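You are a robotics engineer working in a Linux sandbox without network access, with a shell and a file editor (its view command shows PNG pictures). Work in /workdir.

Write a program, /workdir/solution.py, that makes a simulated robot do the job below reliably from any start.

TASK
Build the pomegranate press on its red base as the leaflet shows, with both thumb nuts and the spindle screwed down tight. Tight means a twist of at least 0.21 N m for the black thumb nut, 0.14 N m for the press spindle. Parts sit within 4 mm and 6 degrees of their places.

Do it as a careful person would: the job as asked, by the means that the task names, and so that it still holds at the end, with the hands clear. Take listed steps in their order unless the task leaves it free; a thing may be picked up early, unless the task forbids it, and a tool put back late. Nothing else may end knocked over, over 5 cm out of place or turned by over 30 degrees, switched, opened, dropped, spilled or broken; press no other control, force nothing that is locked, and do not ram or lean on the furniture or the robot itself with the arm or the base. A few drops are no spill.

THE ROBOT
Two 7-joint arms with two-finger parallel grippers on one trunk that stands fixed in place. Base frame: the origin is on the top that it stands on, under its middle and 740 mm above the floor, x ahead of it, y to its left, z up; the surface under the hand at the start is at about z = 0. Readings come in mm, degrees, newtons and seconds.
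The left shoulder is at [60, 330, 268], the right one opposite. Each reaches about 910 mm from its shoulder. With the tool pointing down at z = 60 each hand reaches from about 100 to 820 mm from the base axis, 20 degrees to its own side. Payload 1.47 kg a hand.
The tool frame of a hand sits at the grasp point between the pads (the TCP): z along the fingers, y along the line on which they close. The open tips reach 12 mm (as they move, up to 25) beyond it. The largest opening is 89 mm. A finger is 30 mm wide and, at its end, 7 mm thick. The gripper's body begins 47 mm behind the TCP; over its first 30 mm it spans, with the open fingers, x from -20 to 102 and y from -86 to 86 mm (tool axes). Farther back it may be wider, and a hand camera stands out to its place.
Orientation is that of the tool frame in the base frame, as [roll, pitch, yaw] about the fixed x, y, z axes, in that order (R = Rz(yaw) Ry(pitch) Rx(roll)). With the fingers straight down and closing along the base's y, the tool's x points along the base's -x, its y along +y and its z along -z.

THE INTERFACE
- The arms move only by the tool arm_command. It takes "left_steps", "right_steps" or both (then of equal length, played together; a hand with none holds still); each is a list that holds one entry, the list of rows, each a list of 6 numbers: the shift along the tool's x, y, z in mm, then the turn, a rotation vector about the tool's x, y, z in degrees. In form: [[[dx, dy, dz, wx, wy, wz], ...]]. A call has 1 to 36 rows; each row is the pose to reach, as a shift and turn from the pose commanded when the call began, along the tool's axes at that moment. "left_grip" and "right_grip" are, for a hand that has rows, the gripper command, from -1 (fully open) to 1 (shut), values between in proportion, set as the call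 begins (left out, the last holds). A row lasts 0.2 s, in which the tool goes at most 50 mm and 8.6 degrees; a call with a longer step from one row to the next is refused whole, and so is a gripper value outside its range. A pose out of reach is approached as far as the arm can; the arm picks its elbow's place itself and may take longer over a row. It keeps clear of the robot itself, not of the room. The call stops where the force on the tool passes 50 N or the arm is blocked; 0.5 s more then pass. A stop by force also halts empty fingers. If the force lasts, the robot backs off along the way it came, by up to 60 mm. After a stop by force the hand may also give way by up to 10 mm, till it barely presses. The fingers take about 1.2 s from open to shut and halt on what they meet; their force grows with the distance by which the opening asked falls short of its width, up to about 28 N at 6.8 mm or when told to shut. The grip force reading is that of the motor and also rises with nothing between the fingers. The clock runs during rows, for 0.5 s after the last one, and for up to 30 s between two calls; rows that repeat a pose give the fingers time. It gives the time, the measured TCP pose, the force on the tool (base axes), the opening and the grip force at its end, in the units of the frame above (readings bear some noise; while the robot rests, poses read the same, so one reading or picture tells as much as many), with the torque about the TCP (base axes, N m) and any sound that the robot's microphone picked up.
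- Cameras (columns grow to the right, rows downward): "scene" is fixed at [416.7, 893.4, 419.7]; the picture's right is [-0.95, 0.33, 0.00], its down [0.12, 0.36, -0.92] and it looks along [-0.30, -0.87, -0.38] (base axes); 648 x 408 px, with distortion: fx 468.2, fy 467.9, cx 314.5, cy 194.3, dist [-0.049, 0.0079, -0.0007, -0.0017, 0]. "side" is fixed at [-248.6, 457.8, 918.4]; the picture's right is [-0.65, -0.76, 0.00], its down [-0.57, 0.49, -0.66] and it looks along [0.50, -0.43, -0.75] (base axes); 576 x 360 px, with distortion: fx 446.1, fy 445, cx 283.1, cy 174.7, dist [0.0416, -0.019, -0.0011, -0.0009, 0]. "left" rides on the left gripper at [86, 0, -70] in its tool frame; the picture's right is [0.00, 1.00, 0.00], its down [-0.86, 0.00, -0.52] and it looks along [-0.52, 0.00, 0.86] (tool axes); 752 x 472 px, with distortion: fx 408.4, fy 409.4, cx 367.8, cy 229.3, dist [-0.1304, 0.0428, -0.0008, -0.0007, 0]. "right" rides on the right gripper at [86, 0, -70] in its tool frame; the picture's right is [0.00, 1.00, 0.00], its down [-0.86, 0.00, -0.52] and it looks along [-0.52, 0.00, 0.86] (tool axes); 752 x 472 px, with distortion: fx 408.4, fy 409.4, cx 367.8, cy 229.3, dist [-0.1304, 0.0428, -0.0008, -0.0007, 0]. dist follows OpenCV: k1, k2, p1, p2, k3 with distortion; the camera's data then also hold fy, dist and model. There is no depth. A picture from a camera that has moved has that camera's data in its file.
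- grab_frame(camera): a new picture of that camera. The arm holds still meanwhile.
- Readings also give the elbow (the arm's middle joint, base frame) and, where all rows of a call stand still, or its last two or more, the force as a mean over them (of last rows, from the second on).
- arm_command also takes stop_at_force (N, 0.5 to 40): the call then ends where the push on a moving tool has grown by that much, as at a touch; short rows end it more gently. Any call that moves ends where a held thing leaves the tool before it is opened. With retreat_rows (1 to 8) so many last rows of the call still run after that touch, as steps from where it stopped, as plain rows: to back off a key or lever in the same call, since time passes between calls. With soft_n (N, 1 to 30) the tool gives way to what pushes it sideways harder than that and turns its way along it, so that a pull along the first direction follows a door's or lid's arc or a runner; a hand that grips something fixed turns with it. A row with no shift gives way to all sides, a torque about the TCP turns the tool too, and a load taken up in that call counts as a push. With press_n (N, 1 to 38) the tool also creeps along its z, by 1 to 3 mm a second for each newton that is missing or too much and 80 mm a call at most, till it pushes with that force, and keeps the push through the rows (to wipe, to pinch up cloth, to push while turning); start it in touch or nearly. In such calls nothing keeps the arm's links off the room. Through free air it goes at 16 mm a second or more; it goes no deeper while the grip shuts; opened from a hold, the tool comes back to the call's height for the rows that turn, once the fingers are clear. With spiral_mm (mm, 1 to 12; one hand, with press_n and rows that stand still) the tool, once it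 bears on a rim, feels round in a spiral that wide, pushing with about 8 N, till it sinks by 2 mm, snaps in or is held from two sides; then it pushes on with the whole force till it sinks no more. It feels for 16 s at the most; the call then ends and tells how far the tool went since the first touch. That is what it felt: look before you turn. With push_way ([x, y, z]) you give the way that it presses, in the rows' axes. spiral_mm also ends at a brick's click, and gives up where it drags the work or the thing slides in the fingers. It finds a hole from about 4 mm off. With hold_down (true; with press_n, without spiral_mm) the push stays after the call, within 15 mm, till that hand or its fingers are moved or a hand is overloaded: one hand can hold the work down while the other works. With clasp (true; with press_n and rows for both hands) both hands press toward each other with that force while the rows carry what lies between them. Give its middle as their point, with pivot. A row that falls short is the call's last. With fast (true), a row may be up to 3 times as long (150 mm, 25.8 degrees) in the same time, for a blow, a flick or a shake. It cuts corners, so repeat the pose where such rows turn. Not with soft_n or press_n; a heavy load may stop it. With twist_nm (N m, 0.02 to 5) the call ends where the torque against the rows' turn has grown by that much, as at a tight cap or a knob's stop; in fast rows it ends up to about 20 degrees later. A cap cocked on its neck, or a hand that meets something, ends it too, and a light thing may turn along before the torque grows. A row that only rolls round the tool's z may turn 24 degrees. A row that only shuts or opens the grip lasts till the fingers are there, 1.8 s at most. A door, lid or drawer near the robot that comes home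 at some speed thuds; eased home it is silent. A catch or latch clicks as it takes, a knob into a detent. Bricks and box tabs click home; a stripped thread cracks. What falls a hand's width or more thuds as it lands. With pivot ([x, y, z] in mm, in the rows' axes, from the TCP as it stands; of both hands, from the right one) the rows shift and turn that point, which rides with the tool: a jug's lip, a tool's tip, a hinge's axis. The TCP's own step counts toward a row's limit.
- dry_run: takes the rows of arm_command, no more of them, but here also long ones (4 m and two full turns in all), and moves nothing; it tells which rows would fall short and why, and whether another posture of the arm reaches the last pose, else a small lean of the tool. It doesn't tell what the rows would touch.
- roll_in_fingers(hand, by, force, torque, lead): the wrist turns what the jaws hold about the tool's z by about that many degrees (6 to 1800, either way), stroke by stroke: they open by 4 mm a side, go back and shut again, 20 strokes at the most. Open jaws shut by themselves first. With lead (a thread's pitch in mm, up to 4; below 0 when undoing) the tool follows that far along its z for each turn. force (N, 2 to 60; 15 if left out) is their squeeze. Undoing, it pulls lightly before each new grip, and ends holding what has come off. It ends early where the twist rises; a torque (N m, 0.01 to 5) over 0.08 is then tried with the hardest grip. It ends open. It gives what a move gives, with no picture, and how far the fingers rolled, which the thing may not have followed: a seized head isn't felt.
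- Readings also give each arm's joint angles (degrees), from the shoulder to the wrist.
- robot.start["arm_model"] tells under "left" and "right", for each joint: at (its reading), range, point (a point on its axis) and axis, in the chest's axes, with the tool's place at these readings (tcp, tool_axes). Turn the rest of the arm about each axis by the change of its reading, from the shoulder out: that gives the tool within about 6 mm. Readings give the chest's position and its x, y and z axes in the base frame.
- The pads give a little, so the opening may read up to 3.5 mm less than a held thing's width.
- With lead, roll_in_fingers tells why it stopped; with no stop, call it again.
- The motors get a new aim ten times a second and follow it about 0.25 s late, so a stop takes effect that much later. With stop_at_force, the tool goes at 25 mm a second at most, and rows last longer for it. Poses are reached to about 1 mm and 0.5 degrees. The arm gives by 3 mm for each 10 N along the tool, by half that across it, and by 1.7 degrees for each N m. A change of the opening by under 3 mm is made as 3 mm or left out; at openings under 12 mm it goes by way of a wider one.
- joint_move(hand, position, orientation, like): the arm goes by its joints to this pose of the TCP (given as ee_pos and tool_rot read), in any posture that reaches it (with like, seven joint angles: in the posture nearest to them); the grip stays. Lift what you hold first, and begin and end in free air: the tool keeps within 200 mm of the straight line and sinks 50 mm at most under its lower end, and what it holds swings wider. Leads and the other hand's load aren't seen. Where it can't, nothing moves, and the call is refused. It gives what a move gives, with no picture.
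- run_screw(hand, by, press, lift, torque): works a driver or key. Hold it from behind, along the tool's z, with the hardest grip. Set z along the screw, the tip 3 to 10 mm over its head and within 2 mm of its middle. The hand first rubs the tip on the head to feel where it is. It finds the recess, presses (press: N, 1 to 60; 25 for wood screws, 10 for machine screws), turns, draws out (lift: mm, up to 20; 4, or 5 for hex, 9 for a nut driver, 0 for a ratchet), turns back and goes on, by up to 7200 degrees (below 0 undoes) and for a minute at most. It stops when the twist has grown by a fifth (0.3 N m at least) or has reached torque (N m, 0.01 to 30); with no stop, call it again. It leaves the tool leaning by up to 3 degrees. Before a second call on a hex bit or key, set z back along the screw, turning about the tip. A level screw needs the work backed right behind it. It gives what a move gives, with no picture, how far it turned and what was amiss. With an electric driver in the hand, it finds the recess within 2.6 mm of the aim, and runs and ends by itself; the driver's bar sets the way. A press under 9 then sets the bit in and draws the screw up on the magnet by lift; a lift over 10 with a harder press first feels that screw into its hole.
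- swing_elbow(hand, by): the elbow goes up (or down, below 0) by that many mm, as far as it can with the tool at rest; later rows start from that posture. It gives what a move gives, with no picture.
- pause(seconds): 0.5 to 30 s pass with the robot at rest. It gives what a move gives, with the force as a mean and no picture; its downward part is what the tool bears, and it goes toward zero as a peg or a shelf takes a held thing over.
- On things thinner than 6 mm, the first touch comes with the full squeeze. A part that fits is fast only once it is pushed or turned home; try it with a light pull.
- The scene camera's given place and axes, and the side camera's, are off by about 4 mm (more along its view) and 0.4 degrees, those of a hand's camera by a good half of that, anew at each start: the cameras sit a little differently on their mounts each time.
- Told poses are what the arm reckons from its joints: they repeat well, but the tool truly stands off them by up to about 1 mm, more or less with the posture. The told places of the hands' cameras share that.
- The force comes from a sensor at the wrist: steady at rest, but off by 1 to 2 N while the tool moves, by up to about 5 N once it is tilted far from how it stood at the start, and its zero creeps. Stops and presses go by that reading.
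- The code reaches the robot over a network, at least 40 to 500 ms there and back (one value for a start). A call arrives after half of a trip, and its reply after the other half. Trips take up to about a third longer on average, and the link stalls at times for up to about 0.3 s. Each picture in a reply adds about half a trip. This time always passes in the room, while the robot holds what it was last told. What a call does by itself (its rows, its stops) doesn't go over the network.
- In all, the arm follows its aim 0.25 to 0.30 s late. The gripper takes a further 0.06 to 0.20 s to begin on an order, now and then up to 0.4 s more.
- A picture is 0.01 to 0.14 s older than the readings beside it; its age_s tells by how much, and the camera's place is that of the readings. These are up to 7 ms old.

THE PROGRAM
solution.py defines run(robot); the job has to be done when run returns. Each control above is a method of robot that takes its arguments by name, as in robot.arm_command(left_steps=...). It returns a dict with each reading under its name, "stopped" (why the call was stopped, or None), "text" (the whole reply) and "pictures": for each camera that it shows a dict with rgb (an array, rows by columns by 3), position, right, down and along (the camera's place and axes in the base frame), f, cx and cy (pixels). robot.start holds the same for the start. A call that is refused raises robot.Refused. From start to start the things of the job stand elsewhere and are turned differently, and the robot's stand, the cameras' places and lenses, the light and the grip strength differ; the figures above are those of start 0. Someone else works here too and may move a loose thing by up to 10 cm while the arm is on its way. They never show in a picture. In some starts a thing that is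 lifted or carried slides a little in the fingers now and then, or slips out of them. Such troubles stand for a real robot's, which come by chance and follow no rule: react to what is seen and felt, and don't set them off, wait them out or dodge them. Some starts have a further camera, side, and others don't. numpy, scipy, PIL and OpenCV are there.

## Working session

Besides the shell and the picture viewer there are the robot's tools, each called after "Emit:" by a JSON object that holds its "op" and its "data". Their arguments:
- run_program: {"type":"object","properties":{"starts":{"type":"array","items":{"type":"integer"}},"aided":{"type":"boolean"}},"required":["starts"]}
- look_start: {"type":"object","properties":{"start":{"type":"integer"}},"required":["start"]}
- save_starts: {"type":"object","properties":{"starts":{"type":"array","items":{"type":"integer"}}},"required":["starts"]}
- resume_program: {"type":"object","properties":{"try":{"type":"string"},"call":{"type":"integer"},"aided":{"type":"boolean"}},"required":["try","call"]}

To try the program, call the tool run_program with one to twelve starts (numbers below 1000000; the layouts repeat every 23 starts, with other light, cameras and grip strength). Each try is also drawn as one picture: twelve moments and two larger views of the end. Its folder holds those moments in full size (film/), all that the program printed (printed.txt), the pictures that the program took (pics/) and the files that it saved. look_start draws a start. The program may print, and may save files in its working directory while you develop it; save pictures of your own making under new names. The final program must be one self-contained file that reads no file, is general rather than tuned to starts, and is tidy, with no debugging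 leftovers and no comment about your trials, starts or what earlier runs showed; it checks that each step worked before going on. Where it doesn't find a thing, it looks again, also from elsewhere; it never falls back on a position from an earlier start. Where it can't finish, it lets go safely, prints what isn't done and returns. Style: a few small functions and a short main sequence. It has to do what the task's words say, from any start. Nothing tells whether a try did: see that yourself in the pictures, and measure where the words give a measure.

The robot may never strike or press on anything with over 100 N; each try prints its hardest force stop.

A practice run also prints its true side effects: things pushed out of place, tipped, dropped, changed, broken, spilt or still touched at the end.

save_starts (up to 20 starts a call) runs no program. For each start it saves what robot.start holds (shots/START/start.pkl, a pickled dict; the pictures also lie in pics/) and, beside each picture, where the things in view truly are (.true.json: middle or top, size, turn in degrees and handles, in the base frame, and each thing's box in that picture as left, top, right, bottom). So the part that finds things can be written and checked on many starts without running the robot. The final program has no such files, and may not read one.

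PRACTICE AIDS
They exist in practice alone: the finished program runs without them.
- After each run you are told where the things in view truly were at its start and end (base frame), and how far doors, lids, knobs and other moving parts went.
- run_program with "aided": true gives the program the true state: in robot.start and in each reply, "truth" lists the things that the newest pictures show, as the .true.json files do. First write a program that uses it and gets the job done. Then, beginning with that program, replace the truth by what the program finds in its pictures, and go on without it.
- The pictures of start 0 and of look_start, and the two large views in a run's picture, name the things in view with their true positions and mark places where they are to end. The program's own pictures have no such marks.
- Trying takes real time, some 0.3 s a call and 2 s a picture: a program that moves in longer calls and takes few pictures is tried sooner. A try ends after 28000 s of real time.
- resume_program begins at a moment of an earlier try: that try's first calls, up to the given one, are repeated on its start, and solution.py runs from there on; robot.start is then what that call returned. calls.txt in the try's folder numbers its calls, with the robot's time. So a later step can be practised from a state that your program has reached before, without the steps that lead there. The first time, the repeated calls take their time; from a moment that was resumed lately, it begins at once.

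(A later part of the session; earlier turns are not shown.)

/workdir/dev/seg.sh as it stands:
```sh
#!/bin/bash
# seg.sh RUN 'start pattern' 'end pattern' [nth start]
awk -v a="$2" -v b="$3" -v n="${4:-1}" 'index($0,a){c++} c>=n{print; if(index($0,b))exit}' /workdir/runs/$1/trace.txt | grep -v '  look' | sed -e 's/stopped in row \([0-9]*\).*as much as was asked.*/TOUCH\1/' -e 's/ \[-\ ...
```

Emit:
{"op": "run_program", "data": {"starts": [1,9,7,16,5,3,12], "aided": true}}

```text
start 1: the program ran to its end; ended at 241 s after 205 calls; force stops 0; side effects: pp head is still touched; picture: runs/020_start1/film.png
truly, at the start (base frame, mm): red press base middle [255.0, 122.0, 97.0], turned -90.0 degrees; steel juice beaker middle [77.0, -190.0, 26.0], turned -153.0 degrees; black spacer middle [427.0, -211.0, 42.0], turned 179.0 degrees; brass spacer middle [424.0, -317.0, 48.0], turned 179.0 degrees; black spacer middle [425.0, -264.0, 42.0], turned 179.0 degrees; brass spacer middle [423.0, -370.0, 48.0], turned 179.0 degrees; funnel bridge middle [314.0, 406.0, 18.0], turned 0.0 degrees; white drip spout middle [326.0, -228.0, 34.0], turned 179.0 degrees; seed basket middle [197.0, -32.0, 25.0], turned -173.0 degrees; wooden plunger middle [115.0, 58.0, 17.0], turned -170.0 degrees; red crossbar middle [315.0, 321.0, 21.0], turned 0.0 degrees; black thumb nut middle [377.0, 151.0, 9.0], turned 162.0 degrees; black thumb nut middle [376.0, 37.0, 9.0], turned -160.0 degrees; press spindle middle [324.0, -343.0, 46.0], turned -91.0 degrees; leaflet middle [523.0, 99.0, 133.0], turned -91.0 degrees; bar rest middle [315.0, 366.0, 7.0], turned 0.0 degrees
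truly, at the end (base frame, mm): red press base middle [255.0, 122.0, 97.0], turned -90.0 degrees; steel juice beaker middle [77.0, -190.0, 26.0], turned -153.0 degrees; black spacer middle [427.0, -211.0, 42.0], turned 179.0 degrees; brass spacer middle [424.0, -317.0, 48.0], turned 179.0 degrees; black spacer middle [425.0, -264.0, 42.0], turned 179.0 degrees; brass spacer middle [423.0, -370.0, 48.0], turned 179.0 degrees; funnel bridge middle [314.0, 406.0, 18.0], turned 0.0 degrees; white drip spout middle [326.0, -228.0, 34.0], turned 179.0 degrees; seed basket middle [197.0, -32.0, 25.0], turned -173.0 degrees; wooden plunger middle [115.0, 58.0, 17.0], turned -170.0 degrees; red crossbar middle [256.0, 122.0, 196.0], turned -90.0 degrees; black thumb nut middle [377.0, 151.0, 9.0], turned 162.0 degrees; black thumb nut middle [376.0, 37.0, 9.0], turned -160.0 degrees; press spindle middle [324.0, -343.0, 46.0], turned -91.0 degrees; leaflet middle [523.0, 99.0, 133.0], turned -91.0 degrees; bar rest middle [315.0, 366.0, 7.0], turned 0.0 degrees
_torque: [-0.01, 0.02, 0.01]
left_grip_width: 28.0
left_grasp_force: 25.4
left_joint angles: [35.2, -33.0, 13.1, 148.2, 3.0, 68.4, -45.8]
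left_elbow: [-42.0, 388.0, 542.0]
right_ee_pos: [399.9, -520.1, 330.1]
right_tool_rot: [-179.9, -0.1, -119.8]
right_contact_force: [0.1, 0.4, 0.0]
right_mean force: [0.08, 0.32, 0.1]
right_ft_torque: [-0.05, 0.02, 0.0]
right_grip_width: 88.8
right_grasp_force: 0.1
right_joint angles: [-29.3, -17.4, 0.1, 118.0, 0.0, 79.4, 90.6]
right_elbow: [27.0, -312.0, 562.9]
chest position: [0.2, -0.0, 267.9]
chest axes: [[1.0, 0.0, 0.0], [0.0, 1.0, 0.0], [0.0, 0.0, 1.0]]

start 9: the program ran to its end; ended at 239 s after 205 calls; force stops 0; side effects: pp head is still touched; picture: runs/020_start9/film.png
truly, at the start (base frame, mm): red press base middle [241.0, 117.0, 97.0], turned -88.0 degrees; steel juice beaker middle [155.0, -258.0, 26.0], turned -165.0 degrees; black spacer middle [367.0, -192.0, 42.0], turned 180.0 degrees; brass spacer middle [366.0, -298.0, 48.0], turned 180.0 degrees; black spacer middle [367.0, -245.0, 42.0], turned 180.0 degrees; brass spacer middle [366.0, -351.0, 48.0], turned 180.0 degrees; funnel bridge middle [222.0, 404.0, 18.0], turned 11.0 degrees; white drip spout middle [267.0, -211.0, 34.0], turned 180.0 degrees; seed basket middle [85.0, 64.0, 25.0], turned 166.0 degrees; wooden plunger middle [126.0, 197.0, 17.0], turned -153.0 degrees; red crossbar middle [238.0, 320.0, 21.0], turned 11.0 degrees; black thumb nut middle [357.0, 225.0, 9.0], turned 171.0 degrees; black thumb nut middle [358.0, 172.0, 9.0], turned -179.0 degrees; press spindle middle [266.0, -326.0, 46.0], turned -90.0 degrees; leaflet middle [513.0, 95.0, 133.0], turned -90.0 degrees; bar rest middle [229.0, 365.0, 7.0], turned 11.0 degrees
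truly, at the end (base frame, mm): red press base middle [241.0, 117.0, 97.0], turned -88.0 degrees; steel juice beaker middle [155.0, -258.0, 26.0], turned -165.0 degrees; black spacer middle [367.0, -192.0, 42.0], turned 180.0 degrees; brass spacer middle [366.0, -298.0, 48.0], turned 180.0 degrees; black spacer middle [367.0, -245.0, 42.0], turned 180.0 degrees; brass spacer middle [366.0, -351.0, 48.0], turned 180.0 degrees; funnel bridge middle [222.0, 404.0, 18.0], turned 11.0 degrees; white drip spout middle [267.0, -211.0, 34.0], turned 180.0 degrees; seed basket middle [85.0, 64.0, 25.0], turned 166.0 degrees; wooden plunger middle [126.0, 197.0, 17.0], turned -153.0 degrees; red crossbar middle [242.0, 117.0, 186.0], turned -88.0 degrees; black thumb nut middle [357.0, 225.0, 9.0], turned 171.0 degrees; black thumb nut middle [358.0, 172.0, 9.0], turned -179.0 degrees; press spindle middle [266.0, -326.0, 46.0], turned -90.0 degrees; leaflet middle [513.0, 95.0, 133.0], turned -90.0 degrees; bar rest middle [229.0, 365.0, 7.0], turned 11.0 degrees
ue: [-0.02, 0.02, 0.01]
left_grip_width: 28.1
left_grasp_force: 27.4
left_joint angles: [35.5, -29.4, 17.7, 144.8, 0.9, 73.1, -38.3]
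left_elbow: [-30.8, 375.1, 547.8]
right_ee_pos: [399.9, -518.9, 329.8]
right_tool_rot: [-179.9, 0.0, -119.8]
right_contact_force: [-0.2, -0.1, 0.0]
right_mean force: [-0.29, -0.2, 0.17]
right_ft_torque: [0.03, -0.02, 0.0]
right_grip_width: 88.9
right_grasp_force: 0.0
right_joint angles: [-28.6, -17.6, -0.4, 118.2, -0.2, 79.3, 90.9]
right_elbow: [26.1, -312.1, 563.1]
chest position: [0.2, -0.0, 268.0]
chest axes: [[1.0, 0.0, 0.0], [0.0, 1.0, 0.0], [0.0, 0.0, 1.0]]

start 7: the program crashed; ended at 103 s after 46 calls; force stops 0; side effects: pp head is still touched; picture: runs/020_start7/film.png
truly, at the start (base frame, mm): red press base middle [256.0, 90.0, 97.0], turned -101.0 degrees; steel juice beaker middle [99.0, -224.0, 26.0], turned -173.0 degrees; black spacer middle [376.0, -198.0, 42.0], turned 178.0 degrees; brass spacer middle [372.0, -304.0, 48.0], turned 178.0 degrees; black spacer middle [374.0, -251.0, 42.0], turned 178.0 degrees; brass spacer middle [370.0, -357.0, 48.0], turned 178.0 degrees; funnel bridge middle [257.0, 358.0, 18.0], turned -32.0 degrees; white drip spout middle [276.0, -214.0, 34.0], turned 178.0 degrees; seed basket middle [95.0, 77.0, 25.0], turned 151.0 degrees; wooden plunger middle [90.0, 161.0, 17.0], turned -177.0 degrees; red crossbar middle [213.0, 285.0, 21.0], turned -32.0 degrees; black thumb nut middle [375.0, 212.0, 9.0], turned 177.0 degrees; black thumb nut middle [376.0, 77.0, 9.0], turned 177.0 degrees; press spindle middle [271.0, -329.0, 46.0], turned -92.0 degrees; steel mill crown middle [365.0, 500.0, 25.0], turned -180.0 degrees; leaflet middle [518.0, 153.0, 133.0], turned -93.0 degrees
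truly, at the end (base frame, mm): red press base middle [256.0, 90.0, 97.0], turned -101.0 degrees; steel juice beaker middle [99.0, -224.0, 26.0], turned -173.0 degrees; black spacer middle [376.0, -198.0, 42.0], turned 178.0 degrees; brass spacer middle [372.0, -304.0, 48.0], turned 178.0 degrees; black spacer middle [374.0, -251.0, 42.0], turned 178.0 degrees; brass spacer middle [370.0, -357.0, 48.0], turned 178.0 degrees; funnel bridge middle [257.0, 358.0, 18.0], turned -32.0 degrees; white drip spout middle [276.0, -214.0, 34.0], turned 178.0 degrees; seed basket middle [95.0, 77.0, 25.0], turned 151.0 degrees; wooden plunger middle [90.0, 161.0, 17.0], turned -177.0 degrees; red crossbar middle [261.0, 286.0, 242.0], turned -32.0 degrees; black thumb nut middle [375.0, 212.0, 9.0], turned 177.0 degrees; black thumb nut middle [376.0, 77.0, 9.0], turned 177.0 degrees; press spindle middle [271.0, -329.0, 46.0], turned -92.0 degrees; bar rest middle [236.0, 324.0, 7.0], turned -32.0 degrees; steel mill crown middle [270.0, 500.0, 25.0], turned -180.0 degrees
Traceback (most recent call last):
  File "solution.py", line 1177, in run
    try: _run(robot)
         ~~~~^^^^^^^
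  File "solution.py", line 1201, in _run
    bench.inspect(arm); job.take(); job.lift(); job.carry()
                                    ~~~~~~~~^^
  File "solution.py", line 907, in lift
    raise Trouble('it has slid in the fingers')
<run_path>.Trouble: it has slid in the fingers

start 16: the program ran to its end; ended at 600 s after 341 calls; force stops 0; side effects: pp bridge is still touched; picture: runs/020_start16/film.png
truly, at the start (base frame, mm): red press base middle [251.0, 97.0, 97.0], turned -84.0 degrees; steel juice beaker middle [136.0, -158.0, 26.0], turned 146.0 degrees; black spacer middle [352.0, -190.0, 42.0], turned -178.0 degrees; brass spacer middle [357.0, -296.0, 48.0], turned -178.0 degrees; black spacer middle [355.0, -243.0, 42.0], turned -178.0 degrees; brass spacer middle [359.0, -349.0, 48.0], turned -178.0 degrees; funnel bridge middle [292.0, 385.0, 18.0], turned -1.0 degrees; white drip spout middle [253.0, -215.0, 34.0], turned -178.0 degrees; seed basket middle [122.0, 69.0, 25.0], turned 164.0 degrees; wooden plunger middle [127.0, 201.0, 17.0], turned 177.0 degrees; red crossbar middle [291.0, 300.0, 21.0], turned -1.0 degrees; black thumb nut middle [377.0, 159.0, 9.0], turned -179.0 degrees; black thumb nut middle [351.0, 68.0, 9.0], turned -171.0 degrees; press spindle middle [258.0, -329.0, 46.0], turned -88.0 degrees; steel mill crown middle [365.0, 500.0, 25.0], turned -180.0 degrees; leaflet middle [524.0, 13.0, 133.0], turned -88.0 degrees
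truly, at the end (base frame, mm): red press base middle [251.0, 97.0, 97.0], turned -84.0 degrees; steel juice beaker middle [136.0, -158.0, 26.0], turned 146.0 degrees; black spacer middle [352.0, -190.0, 42.0], turned -178.0 degrees; brass spacer middle [357.0, -296.0, 48.0], turned -178.0 degrees; black spacer middle [355.0, -243.0, 42.0], turned -178.0 degrees; brass spacer middle [359.0, -349.0, 48.0], turned -178.0 degrees; funnel bridge middle [254.0, 96.0, 200.0], turned -84.0 degrees; white drip spout middle [253.0, -215.0, 34.0], turned -178.0 degrees; seed basket middle [122.0, 69.0, 25.0], turned 164.0 degrees; wooden plunger middle [127.0, 201.0, 17.0], turned 177.0 degrees; red crossbar middle [291.0, 300.0, 21.0], turned -1.0 degrees; black thumb nut middle [377.0, 159.0, 9.0], turned -179.0 degrees; black thumb nut middle [351.0, 68.0, 9.0], turned -171.0 degrees; press spindle middle [258.0, -329.0, 46.0], turned -88.0 degrees; leaflet middle [524.0, 13.0, 133.0], turned -88.0 degrees; bar rest middle [291.0, 345.0, 7.0], turned -1.0 degrees
_grip_width: 68.0
left_grasp_force: 22.4
left_joint angles: [24.0, -37.4, 23.3, 149.0, 15.2, 65.3, -3.3]
left_elbow: [-76.1, 368.1, 530.0]
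right_ee_pos: [400.6, -519.4, 330.0]
right_tool_rot: [-180.0, -0.1, -119.9]
right_contact_force: [0.1, -0.3, 0.6]
right_ft_torque: [0.04, 0.01, -0.01]
right_grip_width: 88.7
right_grasp_force: 0.0
right_joint angles: [-28.5, -17.3, -0.5, 117.9, -0.2, 79.5, 91.0]
right_elbow: [26.9, -312.9, 563.0]
left joints allow a turn about the tool's z of: [250.0, -210.0]
chest position: [-0.1, -0.2, 268.0]
chest axes: [[1.0, 0.0, 0.0], [0.0, 1.0, 0.0], [0.0, 0.0, 1.0]]

start 5: the program ran to its end; ended at 303 s after 199 calls; force stops 0; side effects: pp bridge is still touched; picture: runs/020_start5/film.png
truly, at the start (base frame, mm): red press base middle [244.0, 113.0, 97.0], turned -95.0 degrees; steel juice beaker middle [157.0, -233.0, 26.0], turned -149.0 degrees; black spacer middle [372.0, -208.0, 42.0], turned -178.0 degrees; brass spacer middle [376.0, -314.0, 48.0], turned -178.0 degrees; black spacer middle [374.0, -261.0, 42.0], turned -178.0 degrees; brass spacer middle [379.0, -367.0, 48.0], turned -178.0 degrees; funnel bridge middle [245.0, 371.0, 18.0], turned 2.0 degrees; white drip spout middle [273.0, -232.0, 34.0], turned -178.0 degrees; seed basket middle [119.0, 65.0, 25.0], turned 171.0 degrees; wooden plunger middle [115.0, 166.0, 17.0], turned 154.0 degrees; red crossbar middle [248.0, 286.0, 21.0], turned 2.0 degrees; black thumb nut middle [380.0, 235.0, 9.0], turned -169.0 degrees; black thumb nut middle [344.0, 176.0, 9.0], turned -179.0 degrees; press spindle middle [278.0, -347.0, 46.0], turned -88.0 degrees; leaflet middle [517.0, 147.0, 133.0], turned -92.0 degrees; steel mill crown middle [365.0, 500.0, 25.0], turned -180.0 degrees
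truly, at the end (base frame, mm): red press base middle [244.0, 113.0, 97.0], turned -95.0 degrees; steel juice beaker middle [157.0, -233.0, 26.0], turned -149.0 degrees; black spacer middle [372.0, -208.0, 42.0], turned -178.0 degrees; brass spacer middle [376.0, -314.0, 48.0], turned -178.0 degrees; black spacer middle [374.0, -261.0, 42.0], turned -178.0 degrees; brass spacer middle [379.0, -367.0, 48.0], turned -178.0 degrees; funnel bridge middle [245.0, 113.0, 186.0], turned -95.0 degrees; white drip spout middle [273.0, -232.0, 34.0], turned -178.0 degrees; seed basket middle [119.0, 65.0, 25.0], turned 171.0 degrees; wooden plunger middle [115.0, 166.0, 17.0], turned 154.0 degrees; red crossbar middle [248.0, 286.0, 21.0], turned 2.0 degrees; black thumb nut middle [380.0, 235.0, 9.0], turned -169.0 degrees; black thumb nut middle [344.0, 176.0, 9.0], turned -179.0 degrees; press spindle middle [278.0, -347.0, 46.0], turned -88.0 degrees; leaflet middle [517.0, 147.0, 133.0], turned -92.0 degrees; bar rest middle [246.0, 331.0, 7.0], turned 2.0 degrees
t_torque: [0.05, 0.03, 0.0]
left_grip_width: 69.7
left_grasp_force: 27.3
left_joint angles: [25.3, -27.7, 25.1, 143.4, 6.1, 73.6, -26.6]
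left_elbow: [-35.1, 350.0, 549.8]
right_ee_pos: [399.9, -519.7, 330.2]
right_tool_rot: [179.9, 0.2, -120.0]
right_contact_force: [0.1, 0.3, 0.0]
right_mean force: [0.24, 0.52, -0.11]
right_ft_torque: [-0.06, 0.02, 0.0]
right_grip_width: 88.8
right_grasp_force: 0.1
right_joint angles: [-28.9, -17.4, -0.3, 117.9, 0.1, 79.5, 90.8]
right_elbow: [26.7, -312.0, 563.0]
chest position: [0.0, -0.0, 268.0]
chest axes: [[1.0, 0.0, 0.0], [0.0, 1.0, 0.0], [0.0, 0.0, 1.0]]

start 3: the program ran to its end; ended at 221 s after 183 calls; force stops 0; side effects: pp low is still touched; picture: runs/020_start3/film.png
truly, at the start (base frame, mm): red press base middle [308.0, 170.0, 97.0], turned -101.0 degrees; steel juice beaker middle [106.0, -70.0, 26.0], turned -170.0 degrees; black spacer middle [448.0, -162.0, 42.0], turned -175.0 degrees; brass spacer middle [457.0, -268.0, 48.0], turned -175.0 degrees; black spacer middle [453.0, -215.0, 42.0], turned -175.0 degrees; brass spacer middle [461.0, -321.0, 48.0], turned -175.0 degrees; funnel bridge middle [227.0, 440.0, 18.0], turned 9.0 degrees; white drip spout middle [350.0, -191.0, 34.0], turned -175.0 degrees; seed basket middle [164.0, 84.0, 25.0], turned -170.0 degrees; wooden plunger middle [155.0, 200.0, 17.0], turned 144.0 degrees; red crossbar middle [240.0, 356.0, 21.0], turned 9.0 degrees; black thumb nut middle [415.0, 220.0, 9.0], turned -180.0 degrees; black thumb nut middle [415.0, 150.0, 9.0], turned -180.0 degrees; press spindle middle [360.0, -305.0, 46.0], turned -85.0 degrees; steel mill crown middle [415.0, 550.0, 25.0], turned -180.0 degrees; steel mill crown middle [320.0, 550.0, 25.0], turned -180.0 degrees
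truly, at the end (base frame, mm): red press base middle [308.0, 170.0, 97.0], turned -101.0 degrees; steel juice beaker middle [106.0, -70.0, 26.0], turned -170.0 degrees; black spacer middle [293.0, 93.0, 219.0], turned 37.0 degrees; brass spacer middle [457.0, -268.0, 48.0], turned -175.0 degrees; black spacer middle [453.0, -215.0, 42.0], turned -175.0 degrees; brass spacer middle [461.0, -321.0, 48.0], turned -175.0 degrees; funnel bridge middle [227.0, 440.0, 18.0], turned 9.0 degrees; white drip spout middle [350.0, -191.0, 34.0], turned -175.0 degrees; seed basket middle [164.0, 84.0, 25.0], turned -170.0 degrees; wooden plunger middle [155.0, 200.0, 17.0], turned 144.0 degrees; red crossbar middle [240.0, 356.0, 21.0], turned 9.0 degrees; black thumb nut middle [415.0, 220.0, 9.0], turned -180.0 degrees; black thumb nut middle [415.0, 150.0, 9.0], turned -180.0 degrees; press spindle middle [360.0, -305.0, 46.0], turned -85.0 degrees; leaflet middle [554.0, 121.0, 133.0], turned -88.0 degrees; rock salt jar middle [320.0, 645.0, 74.0], turned -180.0 degrees
left_grip_width: 88.8
left_grasp_force: 0.1
left_joint angles: [-74.3, -15.4, -0.3, 116.2, -0.2, 79.3, -89.4]
left_elbow: [52.0, 304.1, 564.0]
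right_ee_pos: [300.2, 89.8, 254.5]
right_tool_rot: [179.6, 37.8, -31.1]
right_contact_force: [-0.1, 0.5, -0.1]
right_ft_torque: [-0.08, -0.04, 0.04]
right_grip_width: 20.4
right_grasp_force: 25.8
right_joint angles: [48.3, 7.7, -4.7, 108.2, 37.5, 79.1, 62.1]
right_elbow: [124.1, -265.2, 550.9]
right joints allow a turn about the tool's z of: [110.0, -230.0]
chest position: [0.2, 0.1, 268.0]
chest axes: [[1.0, 0.0, 0.0], [0.0, 1.0, 0.0], [0.0, 0.0, 1.0]]

start 12: the program ran to its end; ended at 286 s after 199 calls; force stops 0; side effects: pp high is still touched; picture: runs/020_start12/film.png
truly, at the start (base frame, mm): red press base middle [297.0, 148.0, 97.0], turned -96.0 degrees; steel juice beaker middle [107.0, -158.0, 26.0], turned -154.0 degrees; black spacer middle [423.0, -176.0, 42.0], turned 176.0 degrees; brass spacer middle [415.0, -282.0, 48.0], turned 176.0 degrees; black spacer middle [419.0, -229.0, 42.0], turned 176.0 degrees; brass spacer middle [411.0, -335.0, 48.0], turned 176.0 degrees; funnel bridge middle [260.0, 438.0, 18.0], turned -17.0 degrees; white drip spout middle [322.0, -189.0, 34.0], turned 176.0 degrees; seed basket middle [119.0, 125.0, 25.0], turned -157.0 degrees; wooden plunger middle [149.0, 206.0, 17.0], turned 171.0 degrees; red crossbar middle [235.0, 357.0, 21.0], turned -17.0 degrees; black thumb nut middle [374.0, 310.0, 9.0], turned 167.0 degrees; black thumb nut middle [408.0, 119.0, 9.0], turned 154.0 degrees; press spindle middle [313.0, -303.0, 46.0], turned -94.0 degrees; steel mill crown middle [415.0, 550.0, 25.0], turned 180.0 degrees; steel mill crown middle [320.0, 550.0, 25.0], turned 180.0 degrees
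truly, at the end (base frame, mm): red press base middle [297.0, 148.0, 97.0], turned -96.0 degrees; steel juice beaker middle [107.0, -158.0, 26.0], turned -154.0 degrees; black spacer middle [423.0, -176.0, 42.0], turned 176.0 degrees; brass spacer middle [306.0, 227.0, 225.0], turned -179.0 degrees; black spacer middle [419.0, -229.0, 42.0], turned 176.0 degrees; brass spacer middle [411.0, -335.0, 48.0], turned 176.0 degrees; funnel bridge middle [260.0, 438.0, 18.0], turned -17.0 degrees; white drip spout middle [322.0, -189.0, 34.0], turned 176.0 degrees; seed basket middle [119.0, 125.0, 25.0], turned -157.0 degrees; wooden plunger middle [149.0, 206.0, 17.0], turned 171.0 degrees; red crossbar middle [235.0, 357.0, 21.0], turned -17.0 degrees; black thumb nut middle [374.0, 310.0, 9.0], turned 167.0 degrees; black thumb nut middle [408.0, 119.0, 9.0], turned 154.0 degrees; press spindle middle [313.0, -303.0, 46.0], turned -94.0 degrees; leaflet middle [564.0, 180.0, 133.0], turned -86.0 degrees; bar rest middle [248.0, 400.0, 7.0], turned -17.0 degrees
left_grip_width: 89.0
left_grasp_force: 0.0
left_joint angles: [-74.2, -15.8, -0.4, 116.5, -0.2, 79.0, -89.7]
left_elbow: [52.0, 302.1, 564.0]
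right_ee_pos: [306.7, 226.5, 270.2]
right_tool_rot: [179.8, -0.1, -66.5]
right_contact_force: [-0.4, 0.0, -1.1]
right_ft_torque: [0.01, -0.06, 0.0]
right_grip_width: 14.7
right_grasp_force: 27.6
right_joint angles: [46.8, 30.1, 28.0, 72.4, -13.7, 80.9, 140.2]
right_elbow: [170.1, -176.9, 497.9]
right joints allow a turn about the tool's z of: [40.0, -330.0]
chest position: [0.0, 0.1, 268.1]
chest axes: [[1.0, 0.0, 0.0], [0.0, 1.0, 0.0], [0.0, 0.0, 1.0]]
```

```bash
cd /workdir; for s in 9 5 3; do echo "--- start $s"; grep 'PROBE' runs/020_start$s/trace.txt | awk '{ if ($2=="shoulder") print; else { k=$2" "$3; if(k!=p){printf "\n%s: ",k; p=k}; f=($3=="perp")?$13:($3=="along")?$12:$16; t=($3=="perp")?$7:($3=="along")?$6:$10; printf "%s(%s|%s%s) ", $4,t,f,($3=="perp"?"|"$16:"") } }' | sed 's/PROBE shoulder/\nsh/' | grep -v '^$'; done
```

```text
--- start 9
188 perp: +0.3(-0.01|+0.2|-0.01) +0.6(-0.01|+0.1|-0.01) +0.9(-0.01|+0.0|-0.01) +1.2(+1.29|+0.1|-0.01) +1.5(+1.20|+0.2|-0.01) +1.8(+1.19|+0.1|-0.01) +2.1(+1.77|-1.1|+0.08) +2.4(+1.81|-1.3|+0.10) +2.7(+1.81|-1.5|+0.10) +3.0(+1.88|-3.3|+0.08) +3.3(+1.84|-3.3|+0.08) +3.6(+1.84|-3.6|+0.09) -0.3(-0.22|+0.6|+0.02) -0.6(-0.42|+3.2|+0.10) -0.9(-0.41|+3.2|+0.11) -1.2(-0.41|+3.1|+0.11) -1.5(-0.41|+3.2|+0.10) -1.8(-0.37|+6.1|+0.14) 
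188 along: +0.3(-0.16|-0.1) +0.6(-0.16|-0.1) +0.9(+1.02|-0.9) +1.2(+0.92|-0.7) +1.5(+0.92|-0.7) +1.8(+0.99|-3.3) +2.1(+0.99|-3.4) +2.4(+0.99|-3.1) +2.7(+0.95|-5.7) -0.3(+0.32|-0.2) -0.6(+0.32|-0.1) -0.9(-0.95|+0.2) -1.2(-0.95|+0.0) -1.5(-0.95|-0.1) -1.8(-0.98|+2.4) -2.1(-0.98|+2.5) -2.4(-0.98|+2.4) -2.7(-1.04|+5.3) 
188 yaw: +0.2(-0.05|-0.01) +0.4(+0.55|-0.01) +0.6(+0.45|+0.00) +0.8(+0.95|-0.06) +1.0(+0.95|-0.05) +1.2(+0.95|-0.28) +1.4(+0.95|-0.29) +1.6(+1.05|-0.51) -0.2(+0.05|+0.00) -0.4(-0.45|-0.01) -0.6(-0.43|-0.01) -0.8(-0.43|+0.21) -1.0(-0.63|+0.46) 
178 perp: +0.3(-0.13|-0.1|-0.01) +0.6(-0.13|-0.2|+0.00) +0.9(+0.66|-0.2|-0.01) +1.2(+0.57|-0.3|-0.03) +1.5(+0.57|-0.3|-0.03) +1.8(+0.82|-2.8|-0.14) +2.1(+0.82|-2.7|-0.14) +2.4(+0.87|-3.9|-0.15) -0.3(-0.14|-0.2|+0.00) -0.6(-0.14|-0.1|+0.00) -0.9(-0.62|+1.3|-0.11) -1.2(-0.66|+1.7|-0.13) -1.5(-0.67|+4.1|-0.11) 
178 along: +0.3(-0.08|-0.2) +0.6(+1.11|-0.1) +0.9(+1.21|-0.2) +1.2(+1.11|-0.2) +1.5(+1.11|-0.2) +1.8(+1.17|-2.8) +2.1(+1.17|-2.8) +2.4(+1.17|-2.9) +2.7(+1.17|-6.3) -0.3(+0.31|-0.1) -0.6(-0.39|+0.0) -0.9(-0.29|+0.0) -1.2(-0.29|+0.0) -1.5(-0.35|+2.6) -1.8(-0.35|+2.5) -2.1(-0.35|+2.5) -2.4(-0.41|+6.1) 
178 yaw: +0.2(+0.02|+0.00) +0.4(+0.42|-0.08) +0.6(+0.42|-0.09) +0.8(+0.42|-0.27) +1.0(+0.42|-0.28) +1.2(+0.52|-0.49) -0.2(+0.04|-0.01) -0.4(-0.56|-0.01) -0.6(-0.46|-0.01) -0.8(-0.46|-0.01) -1.0(-0.66|+0.18) -1.2(-0.66|+0.32) -1.4(-0.86|+0.48) 
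sh 0.5 [ 0.  -0.   0.1] True 178.9 0.3
sh 1 [ 0.  -2.5 -0. ] False 185.4 1.9
sh 1.5 [ 0.  -2.7 -0.2] False 187.0 0.4
sh -0.5 [-0.1  0.2  0. ] True 178.7 0.4
sh -1 [-0.1  0.2 -0.1] False 185.9 0.2
sh -1.5 [-0.4 -0.1  0.1] True 178.3 0.2
--- start 5
188 perp: +0.3(-0.08|-0.5|-0.01) +0.6(-0.08|-0.4|+0.00) +0.9(+0.22|-1.5|+0.01) +1.2(+0.22|-1.3|+0.00) +1.5(+0.51|-1.3|+0.00) +1.8(+0.81|-1.2|+0.00) +2.1(+1.02|-1.5|+0.01) +2.4(+1.22|-1.6|-0.01) -0.3(+0.05|+0.8|-0.01) -0.6(+0.05|+0.7|+0.00) -0.9(-0.15|+1.3|-0.01) 
188 along: +0.3(+0.38|+3.8) +0.6(+0.56|+1.8) +0.9(+0.55|+2.2) +1.2(+0.55|+2.1) +1.5(+0.53|+0.5) +1.8(+0.52|-0.0) +2.1(+2.07|-0.1) +2.4(+1.95|+0.0) +2.7(+2.05|-0.0) +3.0(+2.05|-0.1) +3.3(+2.23|-1.8) +3.6(+2.22|-2.4) -0.3(+0.48|+2.6) -0.6(+0.47|+2.5) -0.9(+0.46|+5.5) 
188 yaw: +0.2(+0.35|-0.07) +0.4(+0.35|-0.08) +0.6(+0.57|-0.15) +0.8(+0.55|-0.16) +1.0(+0.65|-0.22) +1.2(+0.65|-0.55) -0.2(+0.15|-0.01) -0.4(-0.35|-0.01) -0.6(-0.35|-0.01) -0.8(-0.35|-0.01) -1.0(-0.85|+0.02) -1.2(-0.85|+0.02) -1.4(-0.85|+0.27) -1.6(-1.15|+0.39) 
178 perp: +0.3(-0.09|-0.0|-0.01) +0.6(+0.59|-1.7|-0.11) +0.9(+0.59|-1.6|-0.13) +1.2(+0.68|-4.0|-0.17) -0.3(+0.38|-0.7|-0.08) -0.6(+0.38|-0.9|-0.08) -0.9(-0.58|+0.3|-0.02) -1.2(-0.61|+0.4|-0.02) -1.5(-0.61|+0.5|-0.03) -1.8(-0.97|+2.3|-0.13) -2.1(-0.97|+2.4|-0.16) -2.4(-1.06|+4.9|-0.16) 
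178 along: +0.3(-0.02|+1.6) +0.6(+0.45|-0.2) +0.9(+0.54|-0.2) +1.2(+0.54|-0.2) +1.5(+1.29|-1.2) +1.8(+1.28|-0.6) +2.1(+1.34|-2.7) +2.4(+1.34|-2.7) +2.7(+1.34|-2.7) +3.0(+1.31|-6.3) -0.3(+0.40|+0.1) -0.6(-0.34|+0.7) -0.9(-0.34|+0.1) -1.2(-0.42|+2.6) -1.5(-0.41|+2.5) -1.8(-0.40|+2.5) -2.1(-0.40|+6.1) 
178 yaw: +0.2(+0.01|-0.02) +0.4(+0.31|-0.15) +0.6(+0.33|-0.30) +0.8(+0.31|-0.56) -0.2(-0.17|+0.00) -0.4(-0.17|+0.00) -0.6(-0.77|-0.01) -0.8(-0.67|+0.00) -1.0(-0.67|-0.01) -1.2(-0.87|+0.16) -1.4(-0.97|+0.40) 
sh 0.5 [-0.2 -0.3 -0.3] True 179.1 4.7
sh 1 [-0.1 -0.3  0.1] False 179.1 11.6
sh 1.5 [-9.2  0.1 -7.8] False 179.5 11.2
sh -0.5 [-8.6  4.7 -6.9] False 182.1 10.6
sh -1 [-7.7  6.  -3.6] False 182.6 7.8
sh -1.5 [-3.3  7.1 -1.5] False 180.7 5.9
--- start 3
188 perp: +0.3(-0.17|-0.2|+0.01) +0.6(+1.12|-0.4|+0.01) +0.9(+1.12|-0.2|+0.00) +1.2(+1.12|-0.2|+0.00) +1.5(+1.09|-2.2|+0.00) +1.8(+1.12|-2.7|+0.00) +2.1(+1.12|-2.7|-0.01) +2.4(+1.12|-2.6|+0.01) +2.7(+1.21|-3.4|+0.01) +3.0(+1.11|-4.8|+0.02) -0.3(-0.26|-0.4|+0.00) -0.6(-0.17|-0.1|+0.01) -0.9(-0.26|-0.3|+0.00) -1.2(-0.90|+0.5|-0.01) -1.5(-0.86|+0.2|-0.01) -1.8(-0.94|+1.8|-0.03) -2.1(-0.93|+2.0|-0.04) -2.4(-0.87|+2.8|-0.04) -2.7(-0.87|+2.8|-0.03) -3.0(-0.76|+4.0|-0.04) 
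188 along: +0.3(+0.67|-0.2) +0.6(+0.67|-0.3) +0.9(+0.67|-0.1) +1.2(+1.17|-1.2) +1.5(+1.27|-1.8) +1.8(+1.27|-2.7) +2.1(+1.21|-2.6) +2.4(+0.95|-2.6) +2.7(+1.01|-4.2) -0.3(-0.14|+0.3) -0.6(-0.09|+0.3) -0.9(-0.09|+0.2) -1.2(-0.79|+1.0) -1.5(-0.81|+1.1) -1.8(-0.81|+2.7) -2.1(-0.89|+2.8) -2.4(-0.85|+4.3) 
178 perp: +0.3(+0.30|-0.4|-0.02) +0.6(+0.30|-0.4|-0.02) +0.9(+0.30|-0.4|-0.02) +1.2(+0.65|-1.7|-0.02) +1.5(+0.70|-1.0|-0.01) +1.8(+0.69|-2.6|+0.00) +2.1(+0.60|-2.6|+0.00) +2.4(+0.60|-2.6|+0.01) +2.7(+0.60|-2.6|+0.00) +3.0(+0.62|-4.4|+0.03) -0.3(+0.02|-0.2|-0.01) -0.6(-0.60|+1.0|-0.02) -0.9(-0.74|+1.2|-0.01) -1.2(-0.74|+1.2|-0.02) -1.5(-0.78|+2.3|-0.01) -1.8(-0.64|+2.3|-0.02) -2.1(-0.64|+2.3|-0.02) -2.4(-0.74|+2.4|-0.03) -2.7(-0.67|+4.3|-0.03) 
178 along: +0.3(+0.22|-0.2) +0.6(+0.22|-0.2) +0.9(+0.73|-0.3) +1.2(+0.87|-0.4) +1.5(+0.87|-0.6) +1.8(+0.83|-2.4) +2.1(+0.91|-2.5) +2.4(+0.96|-3.2) +2.7(+1.26|-5.5) -0.3(+0.61|-0.0) -0.6(-0.21|+0.3) -0.9(-0.15|+0.0) -1.2(-0.60|+0.8) -1.5(-0.46|+1.2) -1.8(-0.39|+2.6) -2.1(-0.43|+2.5) -2.4(-0.43|+2.4) -2.7(-0.43|+2.6) -3.0(-0.40|+3.5) -3.3(-0.49|+3.6) -3.6(-0.50|+4.0) 
sh 0.5 [-0.1 -0.3  0.2] True 177.8 0.3
sh 1 [-0.  -0.7 -0.2] True 178.2 0.4
sh 1.5 [ 1.3 -2.7 -0.4] False 185.9 0.4
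sh -0.5 [ 0.7 -0.   0. ] False 186.2 0.3
sh -1 [-0.2 -0.5  0. ] False 186.2 0.2
sh -1.5 [1.9 1.4 0.2] False 186.0 0.2
```

```bash
cd /workdir && dev/seg.sh 020_start7 '==  cross' 'Trouble' | head -20; dev/seg.sh 019_start7 '==  cross' 'slid' | tail -9;  dev/seg.sh 019_start7 '==  spindle' 'slid' | tail -7; dev/seg.sh 020_start16 '==  funnel' 'PROBE' | grep 'fit\|FEEL' | head -24
```

```text
== crossbar left grasp yaw 180 lean 18 goal yaw 180
 joints jump t=67.9 r [ 400.4 -519.8 330.4] 60.0 w 88.8 F [0.1, -0.4, -0.7] M [0.06, 0.01, 0.0] 
 joints jump t=72.0 l [255.9 88.5 300.4] -10.6 w 88.8 F [-0.9, 0.3, 0.0] M [-0.04, -0.12, 0.0] 
 fit check_press base q=0.84 [256.3 90.3 -0. ] yaw -100.8 tilt 0.0 true-> [-0.3 -0.3 1.5] tilt 0 yaw -101.0
 joints jump t=76.9 l [217.3 281.7 290.2] 148.3 w 88.8 F [-0.1, 0.0, 0.1] M [-0.01, -0.02, 0.0] 
 jump t=77.9 l [217.2 281.4 255.1] 148.1 w 88.8 F [0.3, 0.4, 0.1] M [-0.07, 0.02, 0.03] 
 grip t=79.6 l [217.2 281.4 255.2] 148.1 w 36.5 F [0.3, 0.4, 0.0] M [-0.07, 0.03, 0.03] 
 take t=86.6 l [216.6 281.6 95.5] 148.1 w 36.0 F [-0.2, 0.6, 0.2] M [-0.09, -0.07, 0.02] 
 fit take crossbar q=0.90 [212.8 285.4 13.5] yaw -31.6 tilt 0.0 true-> [ 0.2 -0.4 0.5] tilt 0 yaw -32.0
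 take t=90.1 l [216.5 283.7 63.7] 148.6 w 36.5 F [-0.5, 0.4, 0.1] M [-0.06, -0.08, 0.01] 
 fit take crossbar q=0.90 [212.8 285.5 13.8] yaw -31.7 tilt 0.0 true-> [ 0.2 -0.5 0.2] tilt 0 yaw -32.0
 take t=93.4 l [216.7 283.4 35.9] 148.1 w 36.0 F [-0.2, 0.1, 0.0] M [-0.02, -0.04, 0.01] 
 fit take crossbar q=0.85 [212.7 285.4 13.7] yaw -31.7 tilt 0.0 true-> [ 0.3 -0.4 0.3] tilt 0 yaw -32.0
 take t=95.8 l [216.8 282.9 35.6] 148.1 w 36.5 F [-0.3, 0.6, 0.4] M [-0.09, -0.06, 0.0] 
 grip t=97.0 l [216.9 283. 35.7] 148.1 w 28.1 F [-0.2, 0.3, 0.1] M [-0.03, -0.06, 0.01] 
 lift t=98.5 l [216.8 282.8 70.2] 147.7 w 28.1 F [1.6, 1.7, -3.4] M [-0.14, -0.25, -0.12] 
 lift t=100.2 l [266.6 283.1 100.3] 148.3 w 28.1 F [-0.4, 0.6, -2.2] M [-0.09, -0.06, 0.03] 
 lift t=102.0 l [266.5 282.1 254.7] 148.3 w 28.1 F [0.0, 0.3, -2.0] M [-0.05, -0.02, 0.0] 
 fit measure crossbar q=0.89 [262.3 284.8 241.6] yaw -31.6 tilt 18.2 true-> [ 0.6 0.1 -6.3] tilt 22 yaw -32.0
Traceback (most recent call last):
##### crossbar: it has slid in the fingers 1846
 take t=2593.0 r [ 271.7 -328.4 82. ] 177.7 w 72.0 F [-1.1, 0.8, -0.5] M [-0.11, -0.17, 0.02] 
 grip t=2595.0 r [ 271.7 -328.4 82. ] 177.6 w 55.9 F [-1.0, 0.7, 0.0] M [-0.1, -0.13, 0.02] 
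 lift t=2596.4 r [ 271.4 -328.7 117.7] 177.6 w 55.9 F [-0.9, 0.7, -1.0] M [-0.09, -0.12, 0.01] 
 lift t=2597.9 r [ 271.9 -328.8 147.1] 177.6 w 55.9 F [-0.7, 0.8, -0.9] M [-0.1, -0.11, 0.0] 
 lift t=2599.6 r [ 271.5 -328.6 300.4] 177.6 w 55.9 F [-0.8, 0.8, -1.2] M [-0.1, -0.12, 0.01] 
 fit measure spindle q=0.82 [ 270. -328.6 224.1] yaw -92.2 tilt 0.2 true-> [-0. -0.5 0.6] tilt 0 yaw -92.0
##### spindle: it has slid in the fingers 5199
 fit check_press base q=0.86 [251.6 97.3 -0. ] yaw -83.9 tilt 0.0 true-> [-0.6 -0.3 1.5] tilt 0 yaw -84.0
 fit take funnel bridge q=0.91 [291.2 384.4 12.2] yaw 179.3 tilt 0.0 true-> [0.8 0.6 0.8] tilt 0 yaw -1.0
 fit take funnel bridge q=0.88 [291. 383.9 12.5] yaw 179.2 tilt 0.0 true-> [1. 1.1 0.5] tilt 0 yaw -1.0
 fit take funnel bridge q=0.89 [291.1 383.8 12.9] yaw 179.2 tilt 0.0 true-> [0.9 1.2 0.1] tilt 0 yaw -1.0
 fit measure funnel bridge q=0.83 [290.4 384.3 239.5] yaw 179.4 tilt 0.2 true-> [ 0.6 -0.2 0.5] tilt 0 yaw -1.0
 fit measure funnel bridge q=0.82 [251.9 97.4 240.1] yaw 96.5 tilt 0.6 true-> [ 0.1 -0.4 -0.1] tilt 0 yaw -83.0
 fit carry base q=0.82 [251.6 97.9 -0. ] yaw -83.9 tilt 0.0 true-> [-0.6 -0.9 1.5] tilt 0 yaw -84.0
 fit measure funnel bridge q=0.82 [252. 97.5 203.5] yaw 96.0 tilt 0.2 true-> [ 1. -0.5 0.5] tilt 0 yaw -84.0
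 fit measure funnel bridge q=0.82 [251.3 98.1 193.3] yaw 95.9 tilt 0.3 true-> [ 0.6 -1.1 -0.3] tilt 1 yaw -84.0
 FEEL at 193.7 level 192.5 slant 0.1
 fit measure funnel bridge q=0.84 [251.8 98.6 188.4] yaw 95.1 tilt 4.0 true-> [-0. -0.4 0.6] tilt 4 yaw -85.0
 FEEL at 193.9 level 193.1 slant 0.4
 fit measure funnel bridge q=0.81 [253.3 96.9 193.1] yaw 96.1 tilt 0.1 true-> [ 0.7 -0.9 -0.1] tilt 0 yaw -84.0
 FEEL at 193.4 level 192.2 slant 0.1
 fit measure funnel bridge q=0.79 [253.3 98.3 203.6] yaw 95.4 tilt 5.0 true-> [-0. -0.6 0.4] tilt 5 yaw -85.0
 fit measure funnel bridge q=0.81 [252.8 98.8 204.1] yaw 95.9 tilt 0.2 true-> [ 0.2 -0.9 -0.1] tilt 1 yaw -84.0
 fit measure funnel bridge q=0.80 [252.5 97.8 203.8] yaw 95.9 tilt 0.2 true-> [ 0.5 -0.8 0.2] tilt 1 yaw -84.0
 fit measure funnel bridge q=0.85 [252. 98.3 192.9] yaw 95.2 tilt 2.8 true-> [ 0.8 -1.1 0.1] tilt 3 yaw -85.0
 FEEL at 196.6 level 195.3 slant 0.2
 fit measure funnel bridge q=0.83 [253.5 97.2 193.2] yaw 96.4 tilt 0.1 true-> [ 0.5 -0.2 -0.2] tilt 0 yaw -84.0
 FEEL at 193.3 level 192.1 slant 0.1
 fit measure funnel bridge q=0.86 [251.8 98.2 188.6] yaw 94.5 tilt 4.0 true-> [-0. -0.9 0.4] tilt 4 yaw -86.0
 FEEL at 194.0 level 192.9 slant 0.1
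 fit measure funnel bridge q=0.84 [251.6 99.4 203.6] yaw 94.1 tilt 0.9 true-> [ 0.4 -0.4 0.4] tilt 1 yaw -86.0
```

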